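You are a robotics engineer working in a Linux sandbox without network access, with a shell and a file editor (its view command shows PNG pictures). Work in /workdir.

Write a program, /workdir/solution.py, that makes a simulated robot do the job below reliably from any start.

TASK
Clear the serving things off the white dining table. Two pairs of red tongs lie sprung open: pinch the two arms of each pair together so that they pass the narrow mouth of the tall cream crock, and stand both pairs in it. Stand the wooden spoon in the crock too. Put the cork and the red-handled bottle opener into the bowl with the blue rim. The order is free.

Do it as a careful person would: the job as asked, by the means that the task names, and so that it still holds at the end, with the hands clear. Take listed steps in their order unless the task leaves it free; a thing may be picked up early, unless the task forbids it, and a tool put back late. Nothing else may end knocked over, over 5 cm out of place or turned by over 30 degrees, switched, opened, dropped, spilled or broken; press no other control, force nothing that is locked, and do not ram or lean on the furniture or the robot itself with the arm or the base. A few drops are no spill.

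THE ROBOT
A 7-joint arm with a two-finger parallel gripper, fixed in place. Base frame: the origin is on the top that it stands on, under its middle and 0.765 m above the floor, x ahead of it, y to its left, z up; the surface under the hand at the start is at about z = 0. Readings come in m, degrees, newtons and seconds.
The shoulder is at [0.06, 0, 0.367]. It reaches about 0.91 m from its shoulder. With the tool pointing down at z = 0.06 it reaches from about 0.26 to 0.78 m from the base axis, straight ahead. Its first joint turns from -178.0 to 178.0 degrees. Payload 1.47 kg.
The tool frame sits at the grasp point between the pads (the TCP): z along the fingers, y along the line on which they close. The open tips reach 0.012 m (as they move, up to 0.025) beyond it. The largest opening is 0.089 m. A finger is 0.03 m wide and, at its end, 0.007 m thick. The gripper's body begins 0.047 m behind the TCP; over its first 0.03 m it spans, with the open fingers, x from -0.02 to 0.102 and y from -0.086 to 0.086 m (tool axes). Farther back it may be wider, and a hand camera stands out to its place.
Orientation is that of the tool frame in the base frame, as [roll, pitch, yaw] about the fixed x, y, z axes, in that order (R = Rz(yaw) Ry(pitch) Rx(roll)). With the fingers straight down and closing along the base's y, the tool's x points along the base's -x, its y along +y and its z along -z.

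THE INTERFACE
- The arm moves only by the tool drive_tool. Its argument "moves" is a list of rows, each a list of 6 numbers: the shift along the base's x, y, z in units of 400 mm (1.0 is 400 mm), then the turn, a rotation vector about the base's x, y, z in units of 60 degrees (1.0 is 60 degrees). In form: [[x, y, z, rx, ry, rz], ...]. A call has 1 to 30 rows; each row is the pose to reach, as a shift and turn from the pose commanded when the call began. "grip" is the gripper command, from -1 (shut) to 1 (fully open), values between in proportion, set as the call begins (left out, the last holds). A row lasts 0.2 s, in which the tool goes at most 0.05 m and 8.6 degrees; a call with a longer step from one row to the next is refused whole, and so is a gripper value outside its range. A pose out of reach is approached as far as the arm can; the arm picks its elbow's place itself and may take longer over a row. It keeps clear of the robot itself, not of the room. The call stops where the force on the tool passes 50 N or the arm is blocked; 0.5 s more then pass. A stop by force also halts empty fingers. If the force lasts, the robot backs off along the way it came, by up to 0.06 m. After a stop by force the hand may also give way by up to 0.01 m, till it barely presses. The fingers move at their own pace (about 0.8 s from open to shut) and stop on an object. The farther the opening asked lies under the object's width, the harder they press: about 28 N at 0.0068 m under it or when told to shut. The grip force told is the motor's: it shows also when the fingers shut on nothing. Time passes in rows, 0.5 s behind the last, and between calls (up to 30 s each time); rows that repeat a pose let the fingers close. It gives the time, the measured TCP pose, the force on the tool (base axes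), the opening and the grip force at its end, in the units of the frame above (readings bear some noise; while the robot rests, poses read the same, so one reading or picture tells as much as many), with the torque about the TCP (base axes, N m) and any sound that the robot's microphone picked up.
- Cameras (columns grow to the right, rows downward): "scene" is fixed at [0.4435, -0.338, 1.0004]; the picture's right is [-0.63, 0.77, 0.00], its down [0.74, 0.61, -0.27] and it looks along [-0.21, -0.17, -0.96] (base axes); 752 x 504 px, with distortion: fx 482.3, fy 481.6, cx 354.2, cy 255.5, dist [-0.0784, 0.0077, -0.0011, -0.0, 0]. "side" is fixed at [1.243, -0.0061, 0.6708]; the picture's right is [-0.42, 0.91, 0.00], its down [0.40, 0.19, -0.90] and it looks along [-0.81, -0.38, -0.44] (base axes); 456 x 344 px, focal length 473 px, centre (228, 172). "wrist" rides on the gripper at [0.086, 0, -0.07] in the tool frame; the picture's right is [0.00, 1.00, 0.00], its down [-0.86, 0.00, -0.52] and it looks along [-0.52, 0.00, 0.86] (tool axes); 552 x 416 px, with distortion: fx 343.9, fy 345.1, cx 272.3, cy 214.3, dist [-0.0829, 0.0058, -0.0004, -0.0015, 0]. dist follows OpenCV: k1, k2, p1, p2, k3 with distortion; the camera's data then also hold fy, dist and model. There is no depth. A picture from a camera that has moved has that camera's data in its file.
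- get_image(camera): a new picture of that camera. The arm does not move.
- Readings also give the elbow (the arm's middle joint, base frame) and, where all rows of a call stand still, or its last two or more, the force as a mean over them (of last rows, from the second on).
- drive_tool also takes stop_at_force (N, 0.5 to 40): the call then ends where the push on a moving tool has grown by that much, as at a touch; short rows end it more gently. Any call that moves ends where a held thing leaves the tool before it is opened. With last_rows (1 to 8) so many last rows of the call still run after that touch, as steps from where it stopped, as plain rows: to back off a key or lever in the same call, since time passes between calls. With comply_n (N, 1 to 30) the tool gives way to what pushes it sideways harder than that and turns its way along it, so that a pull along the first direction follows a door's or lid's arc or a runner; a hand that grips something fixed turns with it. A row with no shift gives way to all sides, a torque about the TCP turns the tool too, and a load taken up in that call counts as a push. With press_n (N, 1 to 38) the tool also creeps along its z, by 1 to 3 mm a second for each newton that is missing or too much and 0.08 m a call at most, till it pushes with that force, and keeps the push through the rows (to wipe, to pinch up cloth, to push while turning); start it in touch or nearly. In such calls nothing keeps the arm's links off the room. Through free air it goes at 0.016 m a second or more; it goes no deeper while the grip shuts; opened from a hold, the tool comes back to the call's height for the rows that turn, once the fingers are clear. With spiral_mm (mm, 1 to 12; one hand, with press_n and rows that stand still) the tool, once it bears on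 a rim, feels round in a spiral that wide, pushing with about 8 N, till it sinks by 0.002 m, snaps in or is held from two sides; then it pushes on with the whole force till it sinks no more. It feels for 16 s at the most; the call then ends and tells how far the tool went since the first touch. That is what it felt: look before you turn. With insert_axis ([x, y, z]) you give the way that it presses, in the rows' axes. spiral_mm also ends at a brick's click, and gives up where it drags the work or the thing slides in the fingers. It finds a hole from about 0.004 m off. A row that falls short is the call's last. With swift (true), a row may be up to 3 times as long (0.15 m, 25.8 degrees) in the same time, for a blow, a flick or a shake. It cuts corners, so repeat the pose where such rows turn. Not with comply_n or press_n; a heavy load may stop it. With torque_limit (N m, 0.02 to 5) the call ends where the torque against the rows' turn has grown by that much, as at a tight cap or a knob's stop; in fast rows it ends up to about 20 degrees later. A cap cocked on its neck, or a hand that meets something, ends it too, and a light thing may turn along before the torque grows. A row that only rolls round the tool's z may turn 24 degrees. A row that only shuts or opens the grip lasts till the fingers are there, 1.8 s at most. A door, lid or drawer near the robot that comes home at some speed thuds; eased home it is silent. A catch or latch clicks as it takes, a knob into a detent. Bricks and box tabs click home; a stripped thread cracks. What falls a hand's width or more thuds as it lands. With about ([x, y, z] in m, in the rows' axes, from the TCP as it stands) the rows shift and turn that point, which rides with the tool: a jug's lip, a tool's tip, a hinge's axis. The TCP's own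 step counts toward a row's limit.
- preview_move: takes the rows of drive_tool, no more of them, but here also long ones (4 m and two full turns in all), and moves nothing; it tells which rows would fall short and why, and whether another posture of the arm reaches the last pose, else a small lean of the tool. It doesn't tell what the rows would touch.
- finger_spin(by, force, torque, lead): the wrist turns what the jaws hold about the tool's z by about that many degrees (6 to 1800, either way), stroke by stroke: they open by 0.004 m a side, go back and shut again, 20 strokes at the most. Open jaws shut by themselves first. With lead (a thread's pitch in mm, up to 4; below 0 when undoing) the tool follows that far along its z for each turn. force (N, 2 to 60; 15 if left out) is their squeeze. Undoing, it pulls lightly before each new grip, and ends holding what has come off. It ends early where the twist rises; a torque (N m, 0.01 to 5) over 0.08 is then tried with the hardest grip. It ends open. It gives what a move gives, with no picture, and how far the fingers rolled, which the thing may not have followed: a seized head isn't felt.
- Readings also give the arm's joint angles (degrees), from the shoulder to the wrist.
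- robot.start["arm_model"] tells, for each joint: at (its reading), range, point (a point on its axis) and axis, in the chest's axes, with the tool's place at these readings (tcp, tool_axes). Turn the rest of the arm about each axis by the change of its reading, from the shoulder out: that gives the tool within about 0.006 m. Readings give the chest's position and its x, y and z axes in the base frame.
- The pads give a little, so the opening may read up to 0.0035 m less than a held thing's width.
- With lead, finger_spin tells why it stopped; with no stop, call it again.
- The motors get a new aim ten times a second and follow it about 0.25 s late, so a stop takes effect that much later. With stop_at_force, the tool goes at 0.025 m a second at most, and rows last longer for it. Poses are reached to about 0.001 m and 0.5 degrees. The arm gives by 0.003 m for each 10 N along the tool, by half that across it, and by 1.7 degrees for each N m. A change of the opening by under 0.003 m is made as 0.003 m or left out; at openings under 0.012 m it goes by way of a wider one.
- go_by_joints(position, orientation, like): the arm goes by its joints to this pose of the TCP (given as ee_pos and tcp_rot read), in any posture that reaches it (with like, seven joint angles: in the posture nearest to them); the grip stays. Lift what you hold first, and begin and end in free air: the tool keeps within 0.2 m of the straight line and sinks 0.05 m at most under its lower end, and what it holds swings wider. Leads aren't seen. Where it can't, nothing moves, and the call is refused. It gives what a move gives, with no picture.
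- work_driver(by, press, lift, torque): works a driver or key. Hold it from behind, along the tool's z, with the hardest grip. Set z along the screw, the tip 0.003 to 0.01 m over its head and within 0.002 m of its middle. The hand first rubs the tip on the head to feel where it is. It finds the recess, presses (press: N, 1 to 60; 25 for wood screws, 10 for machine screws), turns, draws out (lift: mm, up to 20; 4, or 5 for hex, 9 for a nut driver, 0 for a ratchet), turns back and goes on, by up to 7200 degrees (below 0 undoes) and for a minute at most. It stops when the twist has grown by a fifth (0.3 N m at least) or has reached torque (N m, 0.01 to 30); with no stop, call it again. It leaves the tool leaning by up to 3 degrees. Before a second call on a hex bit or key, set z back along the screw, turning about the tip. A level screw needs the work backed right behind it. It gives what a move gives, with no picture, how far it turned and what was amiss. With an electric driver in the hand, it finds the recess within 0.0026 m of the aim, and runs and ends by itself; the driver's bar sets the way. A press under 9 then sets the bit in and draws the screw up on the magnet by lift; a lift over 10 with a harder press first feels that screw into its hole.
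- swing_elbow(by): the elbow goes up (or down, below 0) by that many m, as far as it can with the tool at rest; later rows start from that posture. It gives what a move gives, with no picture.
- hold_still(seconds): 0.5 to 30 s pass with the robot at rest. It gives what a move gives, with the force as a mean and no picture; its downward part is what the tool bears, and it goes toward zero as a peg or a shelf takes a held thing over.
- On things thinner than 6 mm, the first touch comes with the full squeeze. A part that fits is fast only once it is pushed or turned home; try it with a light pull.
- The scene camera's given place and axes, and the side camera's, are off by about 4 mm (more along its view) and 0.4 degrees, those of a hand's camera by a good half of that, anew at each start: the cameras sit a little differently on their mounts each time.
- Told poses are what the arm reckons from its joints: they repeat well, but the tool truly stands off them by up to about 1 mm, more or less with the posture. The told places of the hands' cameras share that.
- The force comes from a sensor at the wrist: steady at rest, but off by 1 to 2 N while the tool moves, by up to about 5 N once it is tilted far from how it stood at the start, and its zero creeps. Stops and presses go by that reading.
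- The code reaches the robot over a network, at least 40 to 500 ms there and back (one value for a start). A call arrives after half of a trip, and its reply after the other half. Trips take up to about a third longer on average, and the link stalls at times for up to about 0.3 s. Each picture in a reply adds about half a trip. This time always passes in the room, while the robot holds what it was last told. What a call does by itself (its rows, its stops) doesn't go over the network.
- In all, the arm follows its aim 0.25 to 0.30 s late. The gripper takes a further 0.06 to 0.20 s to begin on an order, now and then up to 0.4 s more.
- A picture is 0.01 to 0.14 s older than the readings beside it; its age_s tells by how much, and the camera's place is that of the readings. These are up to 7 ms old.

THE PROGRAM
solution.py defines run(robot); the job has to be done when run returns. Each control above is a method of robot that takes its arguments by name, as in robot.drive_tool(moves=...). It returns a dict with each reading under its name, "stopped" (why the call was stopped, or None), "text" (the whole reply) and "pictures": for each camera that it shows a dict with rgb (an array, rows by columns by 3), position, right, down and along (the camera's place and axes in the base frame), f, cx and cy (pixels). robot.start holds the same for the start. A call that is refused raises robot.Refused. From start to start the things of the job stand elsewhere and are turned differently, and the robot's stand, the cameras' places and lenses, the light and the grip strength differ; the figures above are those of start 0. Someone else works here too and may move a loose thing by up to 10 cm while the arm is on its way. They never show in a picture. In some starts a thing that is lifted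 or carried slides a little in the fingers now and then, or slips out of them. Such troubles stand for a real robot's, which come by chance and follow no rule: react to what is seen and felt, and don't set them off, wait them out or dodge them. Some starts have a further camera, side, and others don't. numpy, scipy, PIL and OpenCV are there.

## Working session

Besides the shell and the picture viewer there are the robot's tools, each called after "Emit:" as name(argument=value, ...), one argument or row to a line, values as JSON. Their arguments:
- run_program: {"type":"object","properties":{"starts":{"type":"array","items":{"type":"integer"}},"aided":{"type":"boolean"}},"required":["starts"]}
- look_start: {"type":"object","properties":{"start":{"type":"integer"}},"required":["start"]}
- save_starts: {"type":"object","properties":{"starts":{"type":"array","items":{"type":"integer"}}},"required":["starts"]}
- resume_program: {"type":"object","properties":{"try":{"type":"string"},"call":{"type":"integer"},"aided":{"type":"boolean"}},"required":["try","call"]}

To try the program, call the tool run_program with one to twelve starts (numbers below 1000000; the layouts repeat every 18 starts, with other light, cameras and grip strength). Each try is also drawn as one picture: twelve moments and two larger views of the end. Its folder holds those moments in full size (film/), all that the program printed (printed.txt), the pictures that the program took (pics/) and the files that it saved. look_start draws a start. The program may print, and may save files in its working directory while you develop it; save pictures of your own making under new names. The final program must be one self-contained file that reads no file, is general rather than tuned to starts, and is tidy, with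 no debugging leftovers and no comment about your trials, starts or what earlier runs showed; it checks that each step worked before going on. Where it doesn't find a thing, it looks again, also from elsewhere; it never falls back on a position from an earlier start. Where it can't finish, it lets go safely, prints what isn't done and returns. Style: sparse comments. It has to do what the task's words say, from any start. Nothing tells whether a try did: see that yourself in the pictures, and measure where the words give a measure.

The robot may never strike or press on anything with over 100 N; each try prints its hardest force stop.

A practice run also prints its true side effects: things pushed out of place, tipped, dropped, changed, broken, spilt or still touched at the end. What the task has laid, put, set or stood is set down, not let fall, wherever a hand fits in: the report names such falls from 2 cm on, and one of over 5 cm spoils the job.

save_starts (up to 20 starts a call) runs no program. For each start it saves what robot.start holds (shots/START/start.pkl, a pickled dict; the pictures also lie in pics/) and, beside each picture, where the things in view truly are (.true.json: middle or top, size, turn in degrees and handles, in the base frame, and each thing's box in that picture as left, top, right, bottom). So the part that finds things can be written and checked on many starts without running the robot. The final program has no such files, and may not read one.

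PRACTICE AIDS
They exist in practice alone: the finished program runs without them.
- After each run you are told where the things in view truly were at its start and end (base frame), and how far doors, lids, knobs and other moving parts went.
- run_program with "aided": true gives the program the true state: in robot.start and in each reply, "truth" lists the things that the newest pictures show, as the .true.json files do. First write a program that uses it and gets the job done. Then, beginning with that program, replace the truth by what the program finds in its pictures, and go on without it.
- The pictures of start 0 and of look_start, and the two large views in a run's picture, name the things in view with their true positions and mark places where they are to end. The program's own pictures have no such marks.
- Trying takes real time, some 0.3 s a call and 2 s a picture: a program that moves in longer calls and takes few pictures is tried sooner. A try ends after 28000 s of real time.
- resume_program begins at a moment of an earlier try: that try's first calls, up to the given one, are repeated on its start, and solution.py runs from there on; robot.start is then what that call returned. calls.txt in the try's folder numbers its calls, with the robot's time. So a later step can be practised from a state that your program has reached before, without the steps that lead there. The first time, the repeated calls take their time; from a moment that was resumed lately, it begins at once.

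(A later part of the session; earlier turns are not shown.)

View /workdir/v/a.jpg

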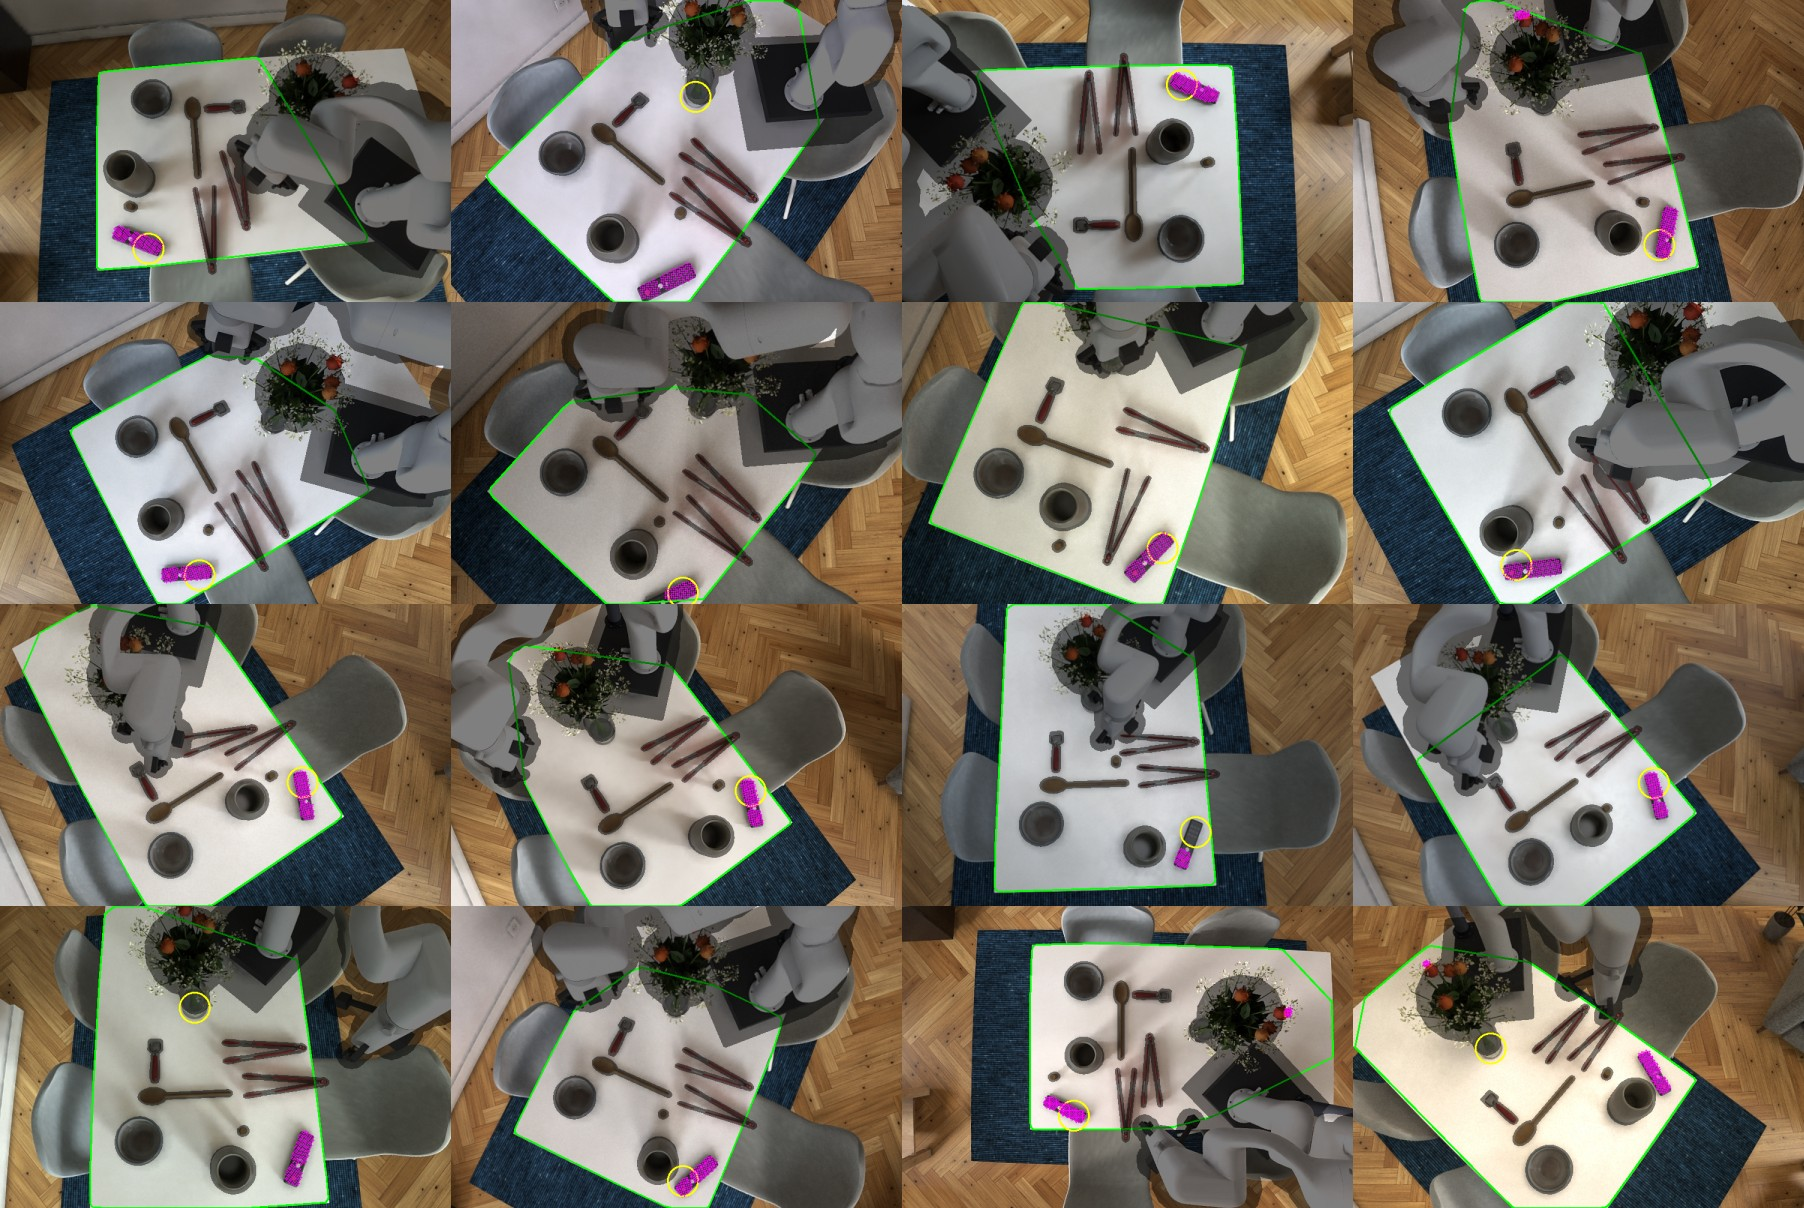

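```bash
cd /workdir; ls; ls src dev; cat src/10_base.py src/20_motion.py
```

```text
dev
pics
runs
shots
solution.py
src
start0
v
dev:
carve.py
common.py
h.py
k0.py
kin.py
mont.py
ov2.py
overview.py
phys.py
phys2.py
phys3.py
t1.py
t2.py
t3.py
t4.py
t5.py
t6.py
u.py
vox.pkl

src:
10_base.py
20_motion.py
25_things.py
30_vision.py
35_plan.py
"""Clears the table: tongs and spoon into the crock, cork and bottle opener into the bowl."""
import collections
import copy
import itertools

import cv2
import numpy as np
from scipy.optimize import least_squares
from scipy.sparse.csgraph import dijkstra
from scipy.spatial import cKDTree
from scipy.spatial.transform import Rotation

X, Y, Z = np.eye(3)
rad = np.radians
inv = np.linalg.inv
norm = np.linalg.norm


class Trouble(Exception):
    """A step did not work or cannot be done."""


# ---------------------------------------------------------------- geometry

def unit(v):
    return v / norm(v, axis=-1, keepdims=True)


def heading(angle):
    return np.array([np.cos(angle), np.sin(angle), 0.0])


def pose(place=(0, 0, 0), turn=(0, 0, 0)):
    T = np.eye(4)
    T[:3, :3] = Rotation.from_rotvec(turn).as_matrix()
    T[:3, 3] = place
    return T


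def frame(place, x, z):
    """The pose whose x axis is x and whose z axis is as near to z as can be."""
    x = unit(np.asarray(x, float))
    y = unit(np.cross(z, x))
    T = np.eye(4)
    T[:3] = np.c_[x, y, np.cross(x, y), place]
    return T


def carry(T, points):
    return points @ T[..., :3, :3].swapaxes(-1, -2) + T[..., None, :3, 3]


def spot(T, point):
    return T[:3, :3] @ point + T[:3, 3]


def raised(T, height):
    return pose(height * Z) @ T


def turn_between(A, B):
    return Rotation.from_matrix(B[..., :3, :3] @ A[..., :3, :3].swapaxes(-1, -2)).as_rotvec()


def blend(A, B, t):
    T = pose(turn=t * turn_between(A, B)) @ A
    T[:3, 3] = (1 - t) * A[:3, 3] + t * B[:3, 3]
    return T


def circle(radius, z=0.0, n=24):
    a = np.arange(n) * 2 * np.pi / n
    return np.c_[radius * np.cos(a), radius * np.sin(a), np.full(n, z)]


def revolve(profile, step=0.004):
    """Surface points of a round thing with this (radius, height) profile."""
    rings = [p for a, b in zip(profile, profile[1:])
             for p in np.linspace(a, b, int(norm(np.subtract(a, b)) / step) + 2)]
    return np.concatenate([circle(r, z, int(2 * np.pi * r / step) + 1) for r, z in rings])


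# ---------------------------------------------------------------- the arm

# Covering spheres in mm: link, x, y, z (from the shoulder, all joints at zero), radius.
LINKS = np.array([
    (0, 0, 0, -67, 55), (0, 0, 0, 0, 60), (1, 0, 65, 0, 58), (1, 0, 65, 53, 56), (1, 0, 45, 103, 56),
    (1, 0, 10, 153, 52), (1, 0, 0, 193, 50), (2, 10, 0, 223, 52), (2, 30, 15, 263, 55), (2, 52, 20, 293, 57),
    (3, 52, -50, 293, 55), (3, 15, -50, 323, 54), (3, -15, -45, 363, 54), (3, -25, -15, 403, 50),
    (3, -25, 0, 443, 46), (4, -25, 0, 478, 46), (4, -25, -35, 518, 40), (4, -25, -55, 558, 38),
    (4, -25, -60, 598, 38), (4, -25, -55, 636, 44), (5, -25, 14, 636, 52), (5, -60, 10, 636, 50),
    (5, -101, 0, 631, 48), (5, -101, 0, 673, 43), (5, -101, 0, 713, 43)])
# In the tool frame: the gripper's body, its plug box and the camera on its stalk.
PALM = np.array([s for y in (-1, 1) for s in (
    (0, 14 * y, -130, 39), (0, 16 * y, -100, 38), (0, 22 * y, -70, 27),
    (-42, 10 * y, -88, 22), (-42, 10 * y, -112, 22))]
    + [(90, 0, -77, 22), (68, 0, -98, 12), (50, 0, -112, 12)]) / 1000
OPEN = 0.089
FINGER_HALF = 0.015


def finger_reach(opening):
    """How far the tips stand beyond the TCP; they swing on 55 mm links."""
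    return np.sqrt(0.055 ** 2 - (opening / 2 - 0.009) ** 2) - 0.030


def hand_spheres(opening):
    """Rows of x, y, z, radius and the room to keep, in the tool frame."""
    tip, half = finger_reach(opening), opening / 2
    rows = [(*s, 0.006) for s in PALM]
    for side in (-1, 1):
        rows += [(x, side * (half + out), tip - back, r, 0.0) for x in (-0.011, 0, 0.011)
                 for out, back, r in ((.0035, .004, .004), (.004, .014, .0045), (.005, .026, .006), (.009, .04, .009))]
        rows += [(0, side * (half + 0.021), tip - 0.061, 0.019, 0.003),
                 (0, side * (half / 2 + 0.03), tip / 2 - 0.07, 0.019, 0.003)]
    return np.array(rows)


class Arm:
    def __init__(self, start):
        model = start["arm_model"]
        chest = np.eye(4)
        chest[:3] = np.c_[np.transpose(start["chest axes"]), start["chest position"]]
        self.low, self.high = rad(model["range"]).T
        self.tool = chest @ frame(model["tcp"], model["tool_axes"][0], model["tool_axes"][2])
        self._set_joints(carry(chest, np.array(model["point"])), unit(np.array(model["axis"]) @ chest[:3, :3].T))
        zero = self.frames(-rad(model["at"]))
        self.tool = zero[7]
        self._set_joints(*self._joints(zero))
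        self.shoulder = self.point[1]

    def _set_joints(self, point, axis):
        self.point, self.axis = point, axis
        self.cross = np.array([np.cross(np.eye(3), a) for a in axis])

    def _joints(self, F):
        R = F[..., :7, :3, :3]
        return (R @ self.point[..., None])[..., 0] + F[..., :7, :3, 3], (R @ self.axis[..., None])[..., 0]

    def frames(self, q):
        """The motions of the seven links, then the tool's pose."""
        a = q[..., None, None]
        R = np.eye(3) + np.sin(a) * self.cross + (1 - np.cos(a)) * (self.cross @ self.cross)
        F = np.zeros(q.shape[:-1] + (8, 4, 4))
        F[..., :7, :3, :3] = R
        F[..., :7, :3, 3] = self.point - (R @ self.point[..., None])[..., 0]
        F[..., 3, 3] = 1
        F[..., 7, :, :] = self.tool
        for j in range(1, 8):
            F[..., j, :, :] = F[..., j - 1, :, :] @ F[..., j, :, :]
        return F

    def tool_at(self, q):
        return self.frames(q)[..., 7, :, :]

    def solve(self, T, q, rounds):
        """Least-motion inverse kinematics for a batch; also tells which postures arrived."""
        for _ in range(rounds):
            F = self.frames(q)
            miss = np.c_[T[..., :3, 3] - F[:, 7, :3, 3], 0.3 * turn_between(F[:, 7], T)]
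            point, axis = self._joints(F)
            J = np.concatenate([np.cross(axis, F[:, 7:, :3, 3] - point), 0.3 * axis], -1)
            step = (J @ np.linalg.solve(J.swapaxes(1, 2) @ J + 1e-4 * np.eye(6), miss[..., None]))[..., 0]
            q = np.clip(q + step / np.maximum(1, np.abs(step).max(1, keepdims=True) / 0.5), self.low, self.high)
        return q, norm(miss, axis=1) < 0.001

    def seeds(self, T, rng):
        away = T[:, :3, 3] - 0.2 * T[:, :3, 2] - self.shoulder
        swing = rng.uniform(-1, 1, (len(T), 1))
        q = rad(rng.uniform([-10, 10, -10, 40, -100, -70, -140], [10, 50, 10, 120, 100, 130, 140], (len(T), 7))
                + swing * [-50, 0, 95, 0, -60, 0, 0] + np.abs(swing) * [0, 50, 0, 0, 0, 0, 0])
        q[:, 0] += np.arctan2(away[:, 1], away[:, 0])
        return q

    def spheres(self, F, hand):
        """Centres, radii and the room to keep, for the links and the given spheres of the tool."""
        links = F[..., LINKS[:, 0], :3, :]
        centres = (links[..., :3] @ (LINKS[:, 1:4] / 1000 + self.shoulder)[..., None])[..., 0] + links[..., 3]
        return (np.concatenate([centres, carry(F[..., 7, :, :], hand[:, :3])], -2),
                np.r_[LINKS[:, 4] / 1000, hand[:, 3]], np.r_[np.full(len(LINKS), 0.012), hand[:, 4]])

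    @staticmethod
    def own_room(centres, radii):
        """The gap between what the wrist carries and the arm up to its forearm."""
        near, far = centres[..., :18, :], centres[..., len(LINKS) + 6:, :]
        squared = ((near ** 2).sum(-1)[..., None] + (far ** 2).sum(-1)[..., None, :]
                   - 2 * near @ far.swapaxes(-1, -2))
        return (np.sqrt(np.abs(squared)) - radii[:18, None] - radii[len(LINKS) + 6:]).min((-1, -2))


# ---------------------------------------------------------------- obstacles

STAND = np.array([(-0.17, -0.15, -0.1), (0.15, 0.23, 0.11)])
BOUQUET_TOP, BOUQUET_RADIUS, VASE_RADIUS = 0.435, 0.145, 0.047
FAR = 0.05


class Room:
    """Free space: above the table, beside the robot's stand, the bouquet and a cloud of small things."""

    def __init__(self, bouquet, cloud=()):
        self.bouquet = bouquet
        self.tree = cKDTree(np.concatenate([[(9, 9, 9)], *cloud]))

    def distance(self, P):
        z = P[..., 2]
        stand = norm(np.maximum(np.maximum(STAND[0] - P, P - STAND[1]), 0), axis=-1)
        column = np.hypot(np.hypot(P[..., 0] - 0.06, P[..., 1]), np.maximum(z - 0.3, 0)) - 0.065
        r = norm(P[..., :2] - self.bouquet, axis=-1)
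        side, top = r - BOUQUET_RADIUS + 0.02, z - BOUQUET_TOP + 0.02
        crown = np.where((side > 0) & (top > 0), np.hypot(side, top), np.maximum(side, top)) - 0.02
        crown = np.maximum(crown, 0.64 * (r - 0.05) - 0.77 * (z - 0.235))
        vase = np.maximum(r - VASE_RADIUS, z - 0.3)
        return np.minimum.reduce([stand, column, crown, vase])

    def gap(self, P, radii, keep):
        """The least spare room of sets of spheres, up to FAR."""
        need = radii + keep
        gaps = np.minimum(self.distance(P), P[..., 2]) - need
        for group, reach in ((need > 0.03, 0.08), (need <= 0.03, 0.03)):
            low = group & (P[..., 2] < 0.31 + reach + FAR)
            near = self.tree.query(P[low], distance_upper_bound=reach + FAR)[0]
            gaps[low] = np.minimum(gaps[low], near - np.broadcast_to(need, gaps.shape)[low])
        return np.minimum(gaps.min(-1), FAR)

    def hand_gap(self, T, hand):
        return self.gap(carry(T, hand[:, :3]), hand[:, 3], hand[:, 4])

    def arm_gap(self, arm, q, hand):
        centres, radii, keep = arm.spheres(arm.frames(q), hand)
        return np.minimum(self.gap(centres[..., 5:, :], radii[5:], keep[5:]), arm.own_room(centres, radii))


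# ---------------------------------------------------------------- planning

JOINT_WEIGHT = np.array([1.2, 1.2, 0.8, 0.8, 0.5, 0.5, 0.35])


def joint_distance(a, b):
    return norm((a - b) * JOINT_WEIGHT, axis=-1)


class Planner:
    def __init__(self, arm):
        self.arm = arm
        self.rng = np.random.default_rng(1)

    def postures(self, room, tracks, hand, prices=None, limit=60, tries=20):
        """Clear postures for tracks of tool poses: the track's number, the joints along it, and a cost.

        A track begins in free air. Tracks that the hand itself cannot follow are sorted out first;
        of the others, the cheapest are tried."""
        arm = self.arm
        tracks = np.array(tracks)
        prices = np.zeros(len(tracks)) if prices is None else np.array(prices, float)
        wrist = tracks[..., :3, 3] - 0.247 * tracks[..., :3, 2]
        able = np.flatnonzero(norm(wrist - arm.shoulder, axis=-1).max(1) < 0.715)
        gaps = room.hand_gap(tracks[able], hand).min(1) if len(able) else np.zeros(0)
        able = able[gaps > 0]
        which = np.repeat(able[np.argsort(prices[able], kind="stable")[:limit]], tries)
        if len(which):
            q, ok = arm.solve(tracks[which, 0], arm.seeds(tracks[which, 0], self.rng), 22)
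            which, path = which[ok], [q[ok]]
        if not len(which):
            return which, np.zeros((0, tracks.shape[1], 7)), np.zeros(0)
        good = np.ones(len(which), bool)
        for k in range(1, tracks.shape[1]):
            q, ok = arm.solve(tracks[which, k], path[-1], 6)
            good &= ok & (np.abs(q - path[-1]).max(1) < rad(30))
            path.append(q)
        path = np.stack(path, 1)
        slack = np.minimum(path - arm.low, arm.high - path).min((1, 2))
        good &= (slack > rad(12)) & (path[..., 3].min(1) > rad(26)) & (np.abs(path[..., 2]).max(1) < rad(110))
        which, path, slack = which[good], path[good], slack[good]
        if not len(which):
            return which, path, np.zeros(0)
        gap = room.arm_gap(arm, path, hand).min(1)
        links = room.arm_gap(arm, path, hand[:7]).min(1)
        cost = (prices[which] + 25 * np.maximum(0.03 - links, 0) + 3 * np.maximum(rad(30) - slack, 0)
                + 2 * np.maximum(rad(45) - path[..., 3].min(1), 0) + 0.15 * np.abs(path[:, 0, [2, 4]]).sum(1))
        return which[gap > 0], path[gap > 0], cost[gap > 0]

    def route(self, room, a, b, hand, toll=None):
        """Joint waypoints from a to b, by a lazily checked roadmap; toll prices the tool's poses."""
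        arm, rng = self.arm, self.rng
        spare = np.minimum(room.arm_gap(arm, np.array([a, b]), hand) - 0.002, 0.02)

        def price(p, q):
            way = np.linspace(p, q, int(joint_distance(p, q) / 0.045) + 3)
            need = np.minimum(0.02, np.minimum(spare[0] + 0.05 * joint_distance(way, a),
                                               spare[1] + 0.05 * joint_distance(way, b)))
            if (room.arm_gap(arm, way, hand) < need).any():
                return np.inf
            return 0.15 + joint_distance(p, q) * (1 + (toll(arm.tool_at(way)) if toll else 0))

        direct = price(a, b)
        if direct < 0.2 + 1.15 * joint_distance(a, b):
            return [a, b]
        A, B = arm.tool_at(a), arm.tool_at(b)
        for count, spread in ((120, 0.25), (260, 0.6)):
            t = np.clip(rng.uniform(-0.2, 1.2, count), 0, 1)
            seeds = a + t[:, None] * (b - a)
            poses = np.array([pose(rng.normal(0, 0.15 * spread, 3) + rng.uniform(0, 0.2 + spread / 3) * Z)
                              @ blend(A, B, s) for s in t])
            nodes = np.r_[arm.solve(poses, seeds, 12)[0],
                          seeds + rng.normal(0, spread, (count, 7)) - rng.uniform(0, 0.6, (count, 1)) * np.eye(7)[1]]
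            nodes = nodes[(np.minimum(nodes - arm.low, arm.high - nodes).min(1) > rad(10)) & (nodes[:, 3] > rad(22))]
            nodes = np.r_[[a, b], nodes[room.arm_gap(arm, nodes, hand) > 0.025]]
            cost = 0.15 + joint_distance(nodes[:, None], nodes)
            if toll:
                own = np.array([toll(T[None]) for T in arm.tool_at(nodes)])
                cost += (cost - 0.15) * (own[:, None] + own) / 2
            known = np.zeros(cost.shape, bool)
            cost[0, 1], known[0, 1] = direct, True
            for _ in range(900):
                total, before = dijkstra(cost, indices=0, return_predecessors=True)
                if not np.isfinite(total[1]):
                    break
                way = [1]
                while way[0]:
                    way.insert(0, before[way[0]])
                open_edges = [(i, j) for i, j in zip(way, way[1:]) if not known[i, j]]
                if not open_edges:
                    return list(nodes[way])
                for i, j in open_edges:
                    cost[i, j] = cost[j, i] = min(price(nodes[i], nodes[j]), np.inf)
                    known[i, j] = known[j, i] = True
            if np.isfinite(direct):
                return [a, b]
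        raise Trouble("no clear way for the arm")


# ---------------------------------------------------------------- driving

class Driver:
    def __init__(self, robot, arm):
        self.robot, self.arm = robot, arm
        self.reading = robot.start

    @property
    def tool(self):
        turn = Rotation.from_euler("xyz", self.reading["tcp_rot"], degrees=True)
        return pose(self.reading["ee_pos"], turn.as_rotvec())

    @property
    def joints(self):
        return rad(self.reading["joint angles"])

    @property
    def opening(self):
        return self.reading["grip_width"]

    @property
    def force(self):
        return np.array(self.reading["force"])

    def rest(self, seconds=0.5):
        self.reading = self.robot.hold_still(seconds=seconds)

    def grip(self, opening):
        order = float(np.clip(2 * opening / OPEN - 1, -1, 1))
        self.reading = self.robot.drive_tool(moves=[[0] * 6] * 3, grip=order)

    def through(self, poses, speed=0.12, guard=None):
        """Straight moves through these poses; tells why the robot stopped early, or None."""
        rows, last = [], self.tool
        for T in poses:
            steps = max(norm(T[:3, 3] - last[:3, 3]) / (0.2 * speed),
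                        norm(turn_between(last, T)) / min(rad(7), 0.9 * speed))
            rows += [blend(last, T, t) for t in np.linspace(0, 1, int(steps) + 2)[1:]]
            last = T
        rows.append(last)
        options = {"stop_at_force": guard} if guard else {}
        for part in np.array_split(rows, -(-len(rows) // 30)):
            here = self.tool
            moves = np.c_[(part[:, :3, 3] - here[:3, 3]) / 0.4, turn_between(here, part) / rad(60)]
            self.reading = self.robot.drive_tool(moves=moves.tolist(), **options)
            if self.reading["stopped"]:
                return self.reading["stopped"]
        return None

    def follow(self, waypoints):
        """Joint moves in short legs; tells why the robot stopped early, or None."""
        for a, b in zip(waypoints, waypoints[1:]):
            legs = int(np.abs((b - a) * JOINT_WEIGHT).max() / rad(30)) + 1
            for q in np.linspace(a, b, legs + 1)[1:]:
                T = self.arm.tool_at(q)
                angles = Rotation.from_matrix(T[:3, :3]).as_euler("xyz", degrees=True)
                try:
                    self.reading = self.robot.go_by_joints(position=T[:3, 3].tolist(), orientation=angles.tolist(),
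                                                           like=np.degrees(q).tolist())
                except self.robot.Refused:
                    self.through(self.arm.tool_at(np.linspace(self.joints, q, 6)[1:]))
                if self.reading["stopped"]:
                    return self.reading["stopped"]
        return None
```

```bash
cd /workdir; cat src/25_things.py src/35_plan.py; cat dev/h.py dev/common.py dev/phys3.py
```

```text
# ---------------------------------------------------------------- the things

CROCK_RIM, CROCK_FLOOR, CROCK_NECK = 0.200, 0.005, 0.0365
CROCK = revolve([(0.056, 0.01), (0.056, 0.16), (0.046, 0.182), (0.045, 0.2), (0.04, 0.201), (CROCK_NECK, 0.188)], 0.006)
BOWL_RIM, BOWL_RADIUS = 0.065, 0.0655
BOWL_INSIDE = np.array([(0, 0.01), (0.025, 0.011), (0.042, 0.018), (0.054, 0.035), (0.063, BOWL_RIM)])
BOWL = revolve([*BOWL_INSIDE, (0.067, BOWL_RIM), (0.058, 0.03)])
TONGS_OPEN, TONGS_SHUT = rad(6.0), rad(-0.7)


def rod(x0, r0, x1, r1):
    return np.r_[circle(r0, x0, 10), circle(r1, x1, 10)][:, [2, 0, 1]]


def plate(outline, thickness):
    """An upright plate, from (x, half height) pairs."""
    return np.array([(x, y * thickness / 2, z * h) for x, h in outline for y in (-1, 1) for z in (-1, 1)])


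def tongs_parts(spread):
    """The red parts, then the steel ones; the hinge is the origin, the tips lie along x."""
    red, steel = [np.r_[circle(0.008, z, 10), circle(0.008, z * 0.75, 10)] for z in (-0.0145, 0.0145)], []
    ring = circle(0.006, 0, 8) - 0.0105 * X
    red += [np.r_[[a, b]].repeat(6, 0) + np.tile(0.0015 * np.r_[np.eye(3), -np.eye(3)], (2, 1))
            for a, b in zip(ring[1:], ring[2:])]
    for side in (-1, 1):
        arm = pose(turn=side * spread * Z) @ pose(side * 0.0056 * Y)
        red += [carry(arm, plate([(0.019, 0.009), (0.162, 0.009)], 0.0045)),
                carry(arm, plate([(0.206, 0.007), (0.228, 0.0145), (0.245, 0.0145), (0.256, 0.009), (0.261, 0.002)], 0.0035))]
        steel += [carry(arm, plate([(a, 0.008), (b, 0.008)], 0.002)) for a, b in ((0, 0.019), (0.162, 0.206))]
    return red, steel


def spoon_parts():
    oval = circle(1, 0, 16) * (0.043, 0.024, 0)
    handle = np.r_[rod(0, 0.002, 0.002, 0.0046), rod(0.006, 0.0062, 0.217, 0.0053)]
    return [handle, np.r_[oval + (0.256, 0, 0.009), 0.6 * oval + (0.256, 0, -0.004)]], []


def opener_parts():
    head = np.array([(x, y * s, z) for x, y in ((0.1, 0.008), (0.11, 0.02), (0.14, 0.018))
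                     for s in (-1, 1) for z in (-0.003, 0.003)])
    return [np.r_[rod(0, 0.007, 0.012, 0.0105), rod(0.035, 0.011, 0.088, 0.008)]], [rod(0.088, 0.007, 0.1, 0.006), head]


def cork_parts():
    return [rod(-0.022, 0.0115, 0.022, 0.0115)], []


def fill(parts, step=0.005):
    """Points all over convex parts."""
    points = np.concatenate([np.linspace(a, b, int(norm(a - b) / step * 1.5) + 2)
                             for part in parts for a, b in itertools.combinations(part, 2)])
    return points[np.unique(np.round(points / step), axis=0, return_index=True)[1]]


def chain(*runs):
    """Spheres along x, as (from, to, radius) runs."""
    return np.array([(x, 0, 0, r, 0.0) for a, b, r in runs for x in np.linspace(a, b, int((b - a) / 0.025) + 2)])


class Kind:
    """Shape, look and handling of one kind of thing. Its x axis runs to the end that goes in first."""

    def __init__(self, name, count, colour, sure, parts, height, ends, balance, widths, spheres, pinched=None):
        self.name, self.count = name, count
        self.colour, self.sure = colour, sure
        self.parts, self.held_parts = parts, pinched or parts
        self.cloud = fill(parts[0] + parts[1])
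        self.height = height
        self.back, self.tip = ends
        self.balance = balance
        self.held_width, self.span = widths
        self.spheres = spheres


TONGS = Kind("tongs", 2, "red", 0.52, tongs_parts(TONGS_OPEN), 0.015, (-0.018, 0.261), 0.115, (0.015, 0.052),
             chain((0, 0.25, 0.015)), tongs_parts(TONGS_SHUT))
SPOON = Kind("wooden spoon", 1, "wood", 0.55, spoon_parts(), 0.006, (0, 0.299), 0.165, (0.012, 0.038),
             chain((0, 0.21, 0.008), (0.24, 0.275, 0.024)))
OPENER = Kind("bottle opener", 1, "red", 0.62, opener_parts(), 0.011, (0, 0.14), 0.065, (0.021, 0.048),
              chain((0.01, 0.09, 0.011), (0.12, 0.12, 0.021)))
CORK = Kind("cork", 1, "wood", 0.42, cork_parts(), 0.0115, (-0.022, 0.022), 0.0, (0.023, 0.05),
            chain((-0.011, 0.011, 0.016)))


class Thing:
    def __init__(self, kind, at):
        self.kind, self.at = kind, at

    @property
    def cloud(self):
        return carry(self.at, self.kind.cloud)

    @property
    def middle(self):
        return spot(self.at, self.kind.balance * X)


def tool_on(point, along, pitch, flip, lowest):
    """The tool over a point, closing across 'along', with its z 'pitch' down from that direction.

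    The pads cover the point as well as they can without the tips going under 'lowest'."""
    z = np.cos(pitch) * along - np.sin(pitch) * Z
    x = np.sin(pitch) * along + np.cos(pitch) * Z
    height = point[2] - lowest
    inside = min(FINGER_HALF, height / 2 / max(abs(x[2]), 1e-6))
    depth = min((height - inside * abs(x[2])) / -z[2], 0.014)
    place = point + (FINGER_HALF - inside) * np.sign(x[2]) * x + (depth - finger_reach(0.018)) * z
    return frame(place, flip * x, z)


# ---------------------------------------------------------------- ways to take and to set down

def about(point, turn):
    return pose(point) @ pose(turn=turn) @ pose(-np.asarray(point))


def shifted(T, shift):
    return pose(shift) @ T


def track_to(T, back):
    return [shifted(T, back), shifted(T, back / 2), T]


def grips(thing, anyhow=False):
    """Tool poses that take the thing, with prices; 'anyhow' asks for those that only serve to move it."""
    kind, at = thing.kind, thing.at
    along = unit(at[:3, 0] * (1, 1, 0) + 1e-9)
    if kind is CORK and abs(at[2, 0]) > 0.7:
        point = at[:3, 3] + 0.012 * Z
        return [(tool_on(point, heading(rad(a)), rad(pitch), flip, point[2] - 0.012), abs(pitch - 60) / 100)
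                for a in range(0, 360, 15) for pitch in (90, 75, 60, 48, 38) for flip in (1, -1)]
    rolls, pitches = (0,), (45, 60, 75, 90, 105, 120, 135)
    if kind is CORK:
        stations, ideal = (0,), (0, 90)
    elif kind is OPENER:
        stations, ideal, rolls = (0.025, 0.04, 0.055, 0.07), (0.045, 90), (0, -10, 10, -18, 18)
    elif anyhow:
        stations, ideal = (0.03, 0.06, 0.09, 0.115) + (0.15, 0.19) * (kind is SPOON), (kind.balance, 90)
    else:
        stations, pitches, ideal = (kind.station,), (45, 52, 60, 68, 76), (kind.station, 52 if kind is TONGS else 60)
    found = []
    for station, pitch, roll, flip in itertools.product(stations, pitches, rolls, (1, -1)):
        point = spot(at, station * X)
        lowest = 0.002 + max(point[2] - kind.height, 0) + (kind.span / 2 + 0.005) * abs(np.sin(rad(roll)))
        T = about(point, rad(roll) * along) @ tool_on(point, along, rad(pitch), flip, lowest)
        found.append((T, 6 * abs(station - ideal[0]) + abs(pitch - ideal[1]) / 100 + abs(roll) / 40
                      + 0.4 * (flip < 0 and kind in (TONGS, SPOON))))
    return found


def grip_opening(kind, grip):
    """Wide enough to come down around the thing where this grip (its pose in the tool) takes it."""
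    station = max(inv(grip)[0, 3], 0)
    return kind.span + (max(station - kind.station, 0) * 2 * TONGS_OPEN if kind is TONGS else 0)


def bowl_floor(radius):
    return np.where(radius < 0.069, np.interp(radius, *BOWL_INSIDE.T), 0)


def bowl_tracks(kind, grip, bowl, others):
    """Tool tracks that lay the held thing in the bowl, with prices."""
    poses = []
    for a in rad(np.arange(0, 360, 15)):
        if kind is CORK:
            for pitch, flip, out in itertools.product((90, 75, 62, 50, 40), (1, -1), (0.0, 0.012, 0.022)):
                T = tool_on(np.zeros(3), heading(a), rad(pitch), flip, -1) @ grip
                T[:3, 3] = out * heading(a)
                poses.append((T, 0.0))
        else:
            for slope, roll in itertools.product((24, 33, -24, -33), (0, -20, 20, -35, 35, -50, 50)):
                T = pose(turn=a * Z) @ pose(turn=rad(slope) * Y) @ pose(turn=rad(roll) * X)
                T[:3, 3] = -np.sign(slope) * (0.017 + 0.0007 * (abs(slope) - 24)) * heading(a) - 0.07 * T[:3, 0]
                poses.append((T, abs(roll) / 100 + 0.2 * (slope < 0)))
    tracks, prices = [], []
    for T, price in poses:
        cloud = carry(T, kind.cloud)
        T = shifted(T, np.r_[bowl, (bowl_floor(norm(cloud[:, :2], axis=1)) - cloud[:, 2]).max()])
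        price += 40 * spot(T, kind.balance * X)[2]
        for other in others:
            price += 25 * max(0.018 - norm(carry(T, kind.cloud) - other.middle, axis=1).min(), 0)
        for drop in (0.002, 0.009):
            tool = raised(T, drop) @ inv(grip)
            tracks.append(track_to(tool, 0.085 * Z))
            prices.append(price + 50 * drop)
    return tracks, prices


def standing(kind, crock, bearing, foot, neck):
    """The thing's pose with its tip on the crock's floor at 'foot' and its axis through 'neck' at the rim.

    Both are offsets in the axes of the bearing, along which the tool points."""
    floor = pose((*crock, 0), bearing * Z)
    low, high = spot(floor, (*foot, CROCK_FLOOR)), spot(floor, (*neck, CROCK_RIM))
    return frame(low, low - high, -heading(bearing)) @ pose(-kind.tip * X)


def drawn_out(T, length):
    return T @ pose(-length * X)
"""Dev harness: loads the modules and the saved pictures."""
import sys,glob,json,pickle,os,time
sys.path.insert(0,'/workdir/dev')
from mont import mont
from u import load
for f in sorted(glob.glob('/workdir/src/*.py')): exec(compile(open(f).read(),f,'exec'))
exec(open('/workdir/dev/common.py').read())
np.set_printoptions(precision=4,suppress=True,linewidth=170)
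STARTS=[s for s in range(18) if s!=9]
def start(s): return pickle.load(open(f'/workdir/shots/{s}/start.pkl','rb'))
def truth(s):
    out=[]
    for c in ('scene','side','wrist'):
        p=f'/workdir/shots/{s}/pics/000_{c}.true.json'
        if os.path.exists(p):
            j=json.load(open(p)); j=j if isinstance(j,list) else j.get('things',j)
            for t in j:
                key=lambda t:(t['name'],tuple(t.get('centre',t.get('top',[0]))))
                if key(t) not in map(key,out): out.append(t)
    return out
def world(s):
    tr=truth(s); N={t['name']:t for t in tr}
    things=[x for x in map(from_truth,[t for t in tr if 'yaw' in t and 'tilt' in t]) if x]
    crock=np.array(N['crock']['top'][:2] if 'crock' in N else N['utensil crock']['centre'][:2]); bowl=np.array(N['breakfast bowl']['centre'][:2])
    bq=bowl+(np.array([-.191,.446]) if s!=3 else pose(turn=rad(45)*Z)[:2,:2]@[-.191,.446])
    return things,crock,bowl,bq
def mkview(st,cam,arm=None):
    arm=arm or Arm(st); c,r,_=arm.spheres(arm.frames(rad(st['joint angles'])),hand_spheres(st['grip_width']))
    if cam=='wrist': c,r=c[len(LINKS)+len(PALM):],r[len(LINKS)+len(PALM):]
    else: c=np.r_[c,[(.06,0,z) for z in (.13,.19,.25)]]; r=np.r_[r,[.07]*3]
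    return View(st['pictures'][cam],c,r,cam=='wrist')


def from_truth(t):
    c=np.array(t.get('centre',t.get('top'))); a=rad(t['yaw']); n=t['name']; P=lambda z: pose((c[0],c[1],z),a*Z)
    if n=='tongs': return Thing(TONGS,P(c[2])@pose(turn=-rad(t['tilt'])*Y)@pose((-.1265,-.0148,0)))
    if n=='wooden spoon': return Thing(SPOON,P(.006)@pose((-.1495,0,0)))
    if n=='bottle opener': return Thing(OPENER,P(.011)@pose((-.07,0,0)))
    if n=='wine cork': return Thing(CORK,frame(c,Z,X))
def run(robot):
    np.set_printoptions(precision=3,suppress=True,linewidth=170)
    arm=Arm(robot.start); d=Driver(robot,arm); pl=Planner(arm)
    tr=robot.start['truth']; N={t['name']:t for t in tr}
    things=[x for x in map(from_truth,[t for t in tr if 'yaw' in t]) if x]
    crock=np.array(N['crock']['top'][:2] if 'crock' in N else N['utensil crock']['centre'][:2]); bowl=np.array(N['breakfast bowl']['centre'][:2]); bq=bowl+[-.191,.446]
    def room(*skip): return Room(bq,[CROCK+[*crock,0],BOWL+[*bowl,0]]+[t.cloud for t in things if t not in skip])
    def go(rm,q,hand):
        w=pl.route(rm,d.joints,q,hand); s=d.follow(w)
        if s: print('STOP',s)
    def best(rm,tracks,hand,prices=None,**k):
        w,path,c=pl.postures(rm,tracks,hand,prices,**k); c=c+.4*joint_distance(path[:,0],d.joints); i=np.argmin(c); return tracks[w[i]],path[i]
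    def truth(k,near,cam='side'):
        r=robot.get_image(camera=cam); t=[t for t in r['truth'] if 'tilt' in t and t['name'][:4]==k.name[:4]]
        return min(t,key=lambda t:norm(t['centre']-near)) if t else None
    def show(tag):
        if tag in('near','floor','lean','open') or d.reading['stopped']: print('  ',tag,d.reading['time'],'w',d.opening,'F',d.force,(d.reading['stopped'] or '')[:17])
    def pic(*cams):
        for c in cams: robot.get_image(camera=c)
    tongs=sorted([t for t in things if t.kind is TONGS],key=lambda t:t.at[0,3]); sp=[t for t in things if t.kind is SPOON][0]
    v=crock-arm.shoulder[:2]; bearing=np.arctan2(v[1],v[0])-rad(15)
    for th,(foot,neck,lfoot,lneck) in zip((sp,tongs[0],tongs[1]),(((.008,0),(.002,0),(.008,0),(.017,.021)),((-.026,-.004),(-.013,-.003),(-.02,-.003),(.018,-.006)),((-.026,0),(-.015,0),(-.024,0),(-.006,0)))):
        k=th.kind; st=.03 if k is TONGS else .05; off=(.1265 if k is TONGS else .1495)
        hand=hand_spheres(k.span)*[1,1,1,1,0]+[0,0,0,-.0015,0]
        for _ in range(3):
            rm=room(th); al=unit(th.at[:3,0]*(1,1,0)); P=(64,68,72,80)
            track,path=best(rm,[track_to(tool_on(spot(th.at,st*X),al,rad(p),-1,.001),.07*Z) for p in P],hand,[p/10 for p in P],tries=150)
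            d.grip(k.span); go(room(),path[0],hand_spheres(k.span))
            new=from_truth(truth(k,th.middle,'wrist')); moved=norm(new.middle-th.middle); th.at=new.at
            if moved<.003: break
        print(k.name,np.degrees(path[0]).round(),np.degrees(np.arcsin(-track[0][2,2])))
        d.through(track[1:],.05,6); d.grip(0); pic('wrist'); grip=inv(d.tool)@th.at
        d.through([raised(d.tool,.08)],.06)
        S=standing(k,crock,bearing,foot,neck); L=standing(k,crock,bearing,lfoot,lneck)
        for _ in range(2):
            gi=inv(grip)
            tr_=[drawn_out(S,x)@gi for x in (.23,.15,.08,0)]+[L@gi]
            held=np.c_[carry(grip,k.spheres[:,:3]),k.spheres[:,3:]]
            track,path=best(rm,[tr_],hand_spheres(.03),tries=200)
            go(rm,path[0],np.r_[hand_spheres(.02),held]); show('top'); pic('wrist')
            c=spot(d.tool@grip,off*X); t=truth(k,c); c2=spot(inv(d.tool@grip),np.array(t['centre']))
            a=np.arctan2(-c2[2],c2[0]-st); print('   in hand',c2,np.degrees(a),np.degrees(path[0]).round())
            if abs(a)<rad(1.5): break
            grip=grip@about(st*X,a*Y)
        gi=inv(grip)
        d.through([drawn_out(S,.15)@gi],.025,4); show('mouth')
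        if not d.reading['stopped']: d.through([drawn_out(S,.015)@gi],.025,5); show('near')
        if not d.reading['stopped']: d.through([drawn_out(S,-.008)@gi],.008,3); show('floor')
        pic('wrist')
        dz=(d.tool@grip)[2,3]-S[2,3]+.002; print('   z err',dz-.002)
        if dz>.06: return
        d.through([raised(L,dz+.001)@gi],.03); show('lean')
        d.grip(.036 if k is TONGS else .026); show('open')
        d.through([d.tool@pose(-.07*Z)],.05); show('back'); pic('wrist','side')
        th.at=L
        R=frame((0,0,0),np.cos(rad(50))*Z+np.sin(rad(50))*heading(bearing),heading(bearing)*np.cos(rad(50))-Z*np.sin(rad(50)))
        T=shifted(R,np.r_[crock,.45]-R[:3,:3]@[.086,0,-.07])
        try:
            track,path=best(room(),[[T]],hand_spheres(OPEN),tries=200); go(room(),path[0],hand_spheres(.04)); d.grip(OPEN); pic('wrist')
        except ValueError: print('no look')
    pic('scene')
```

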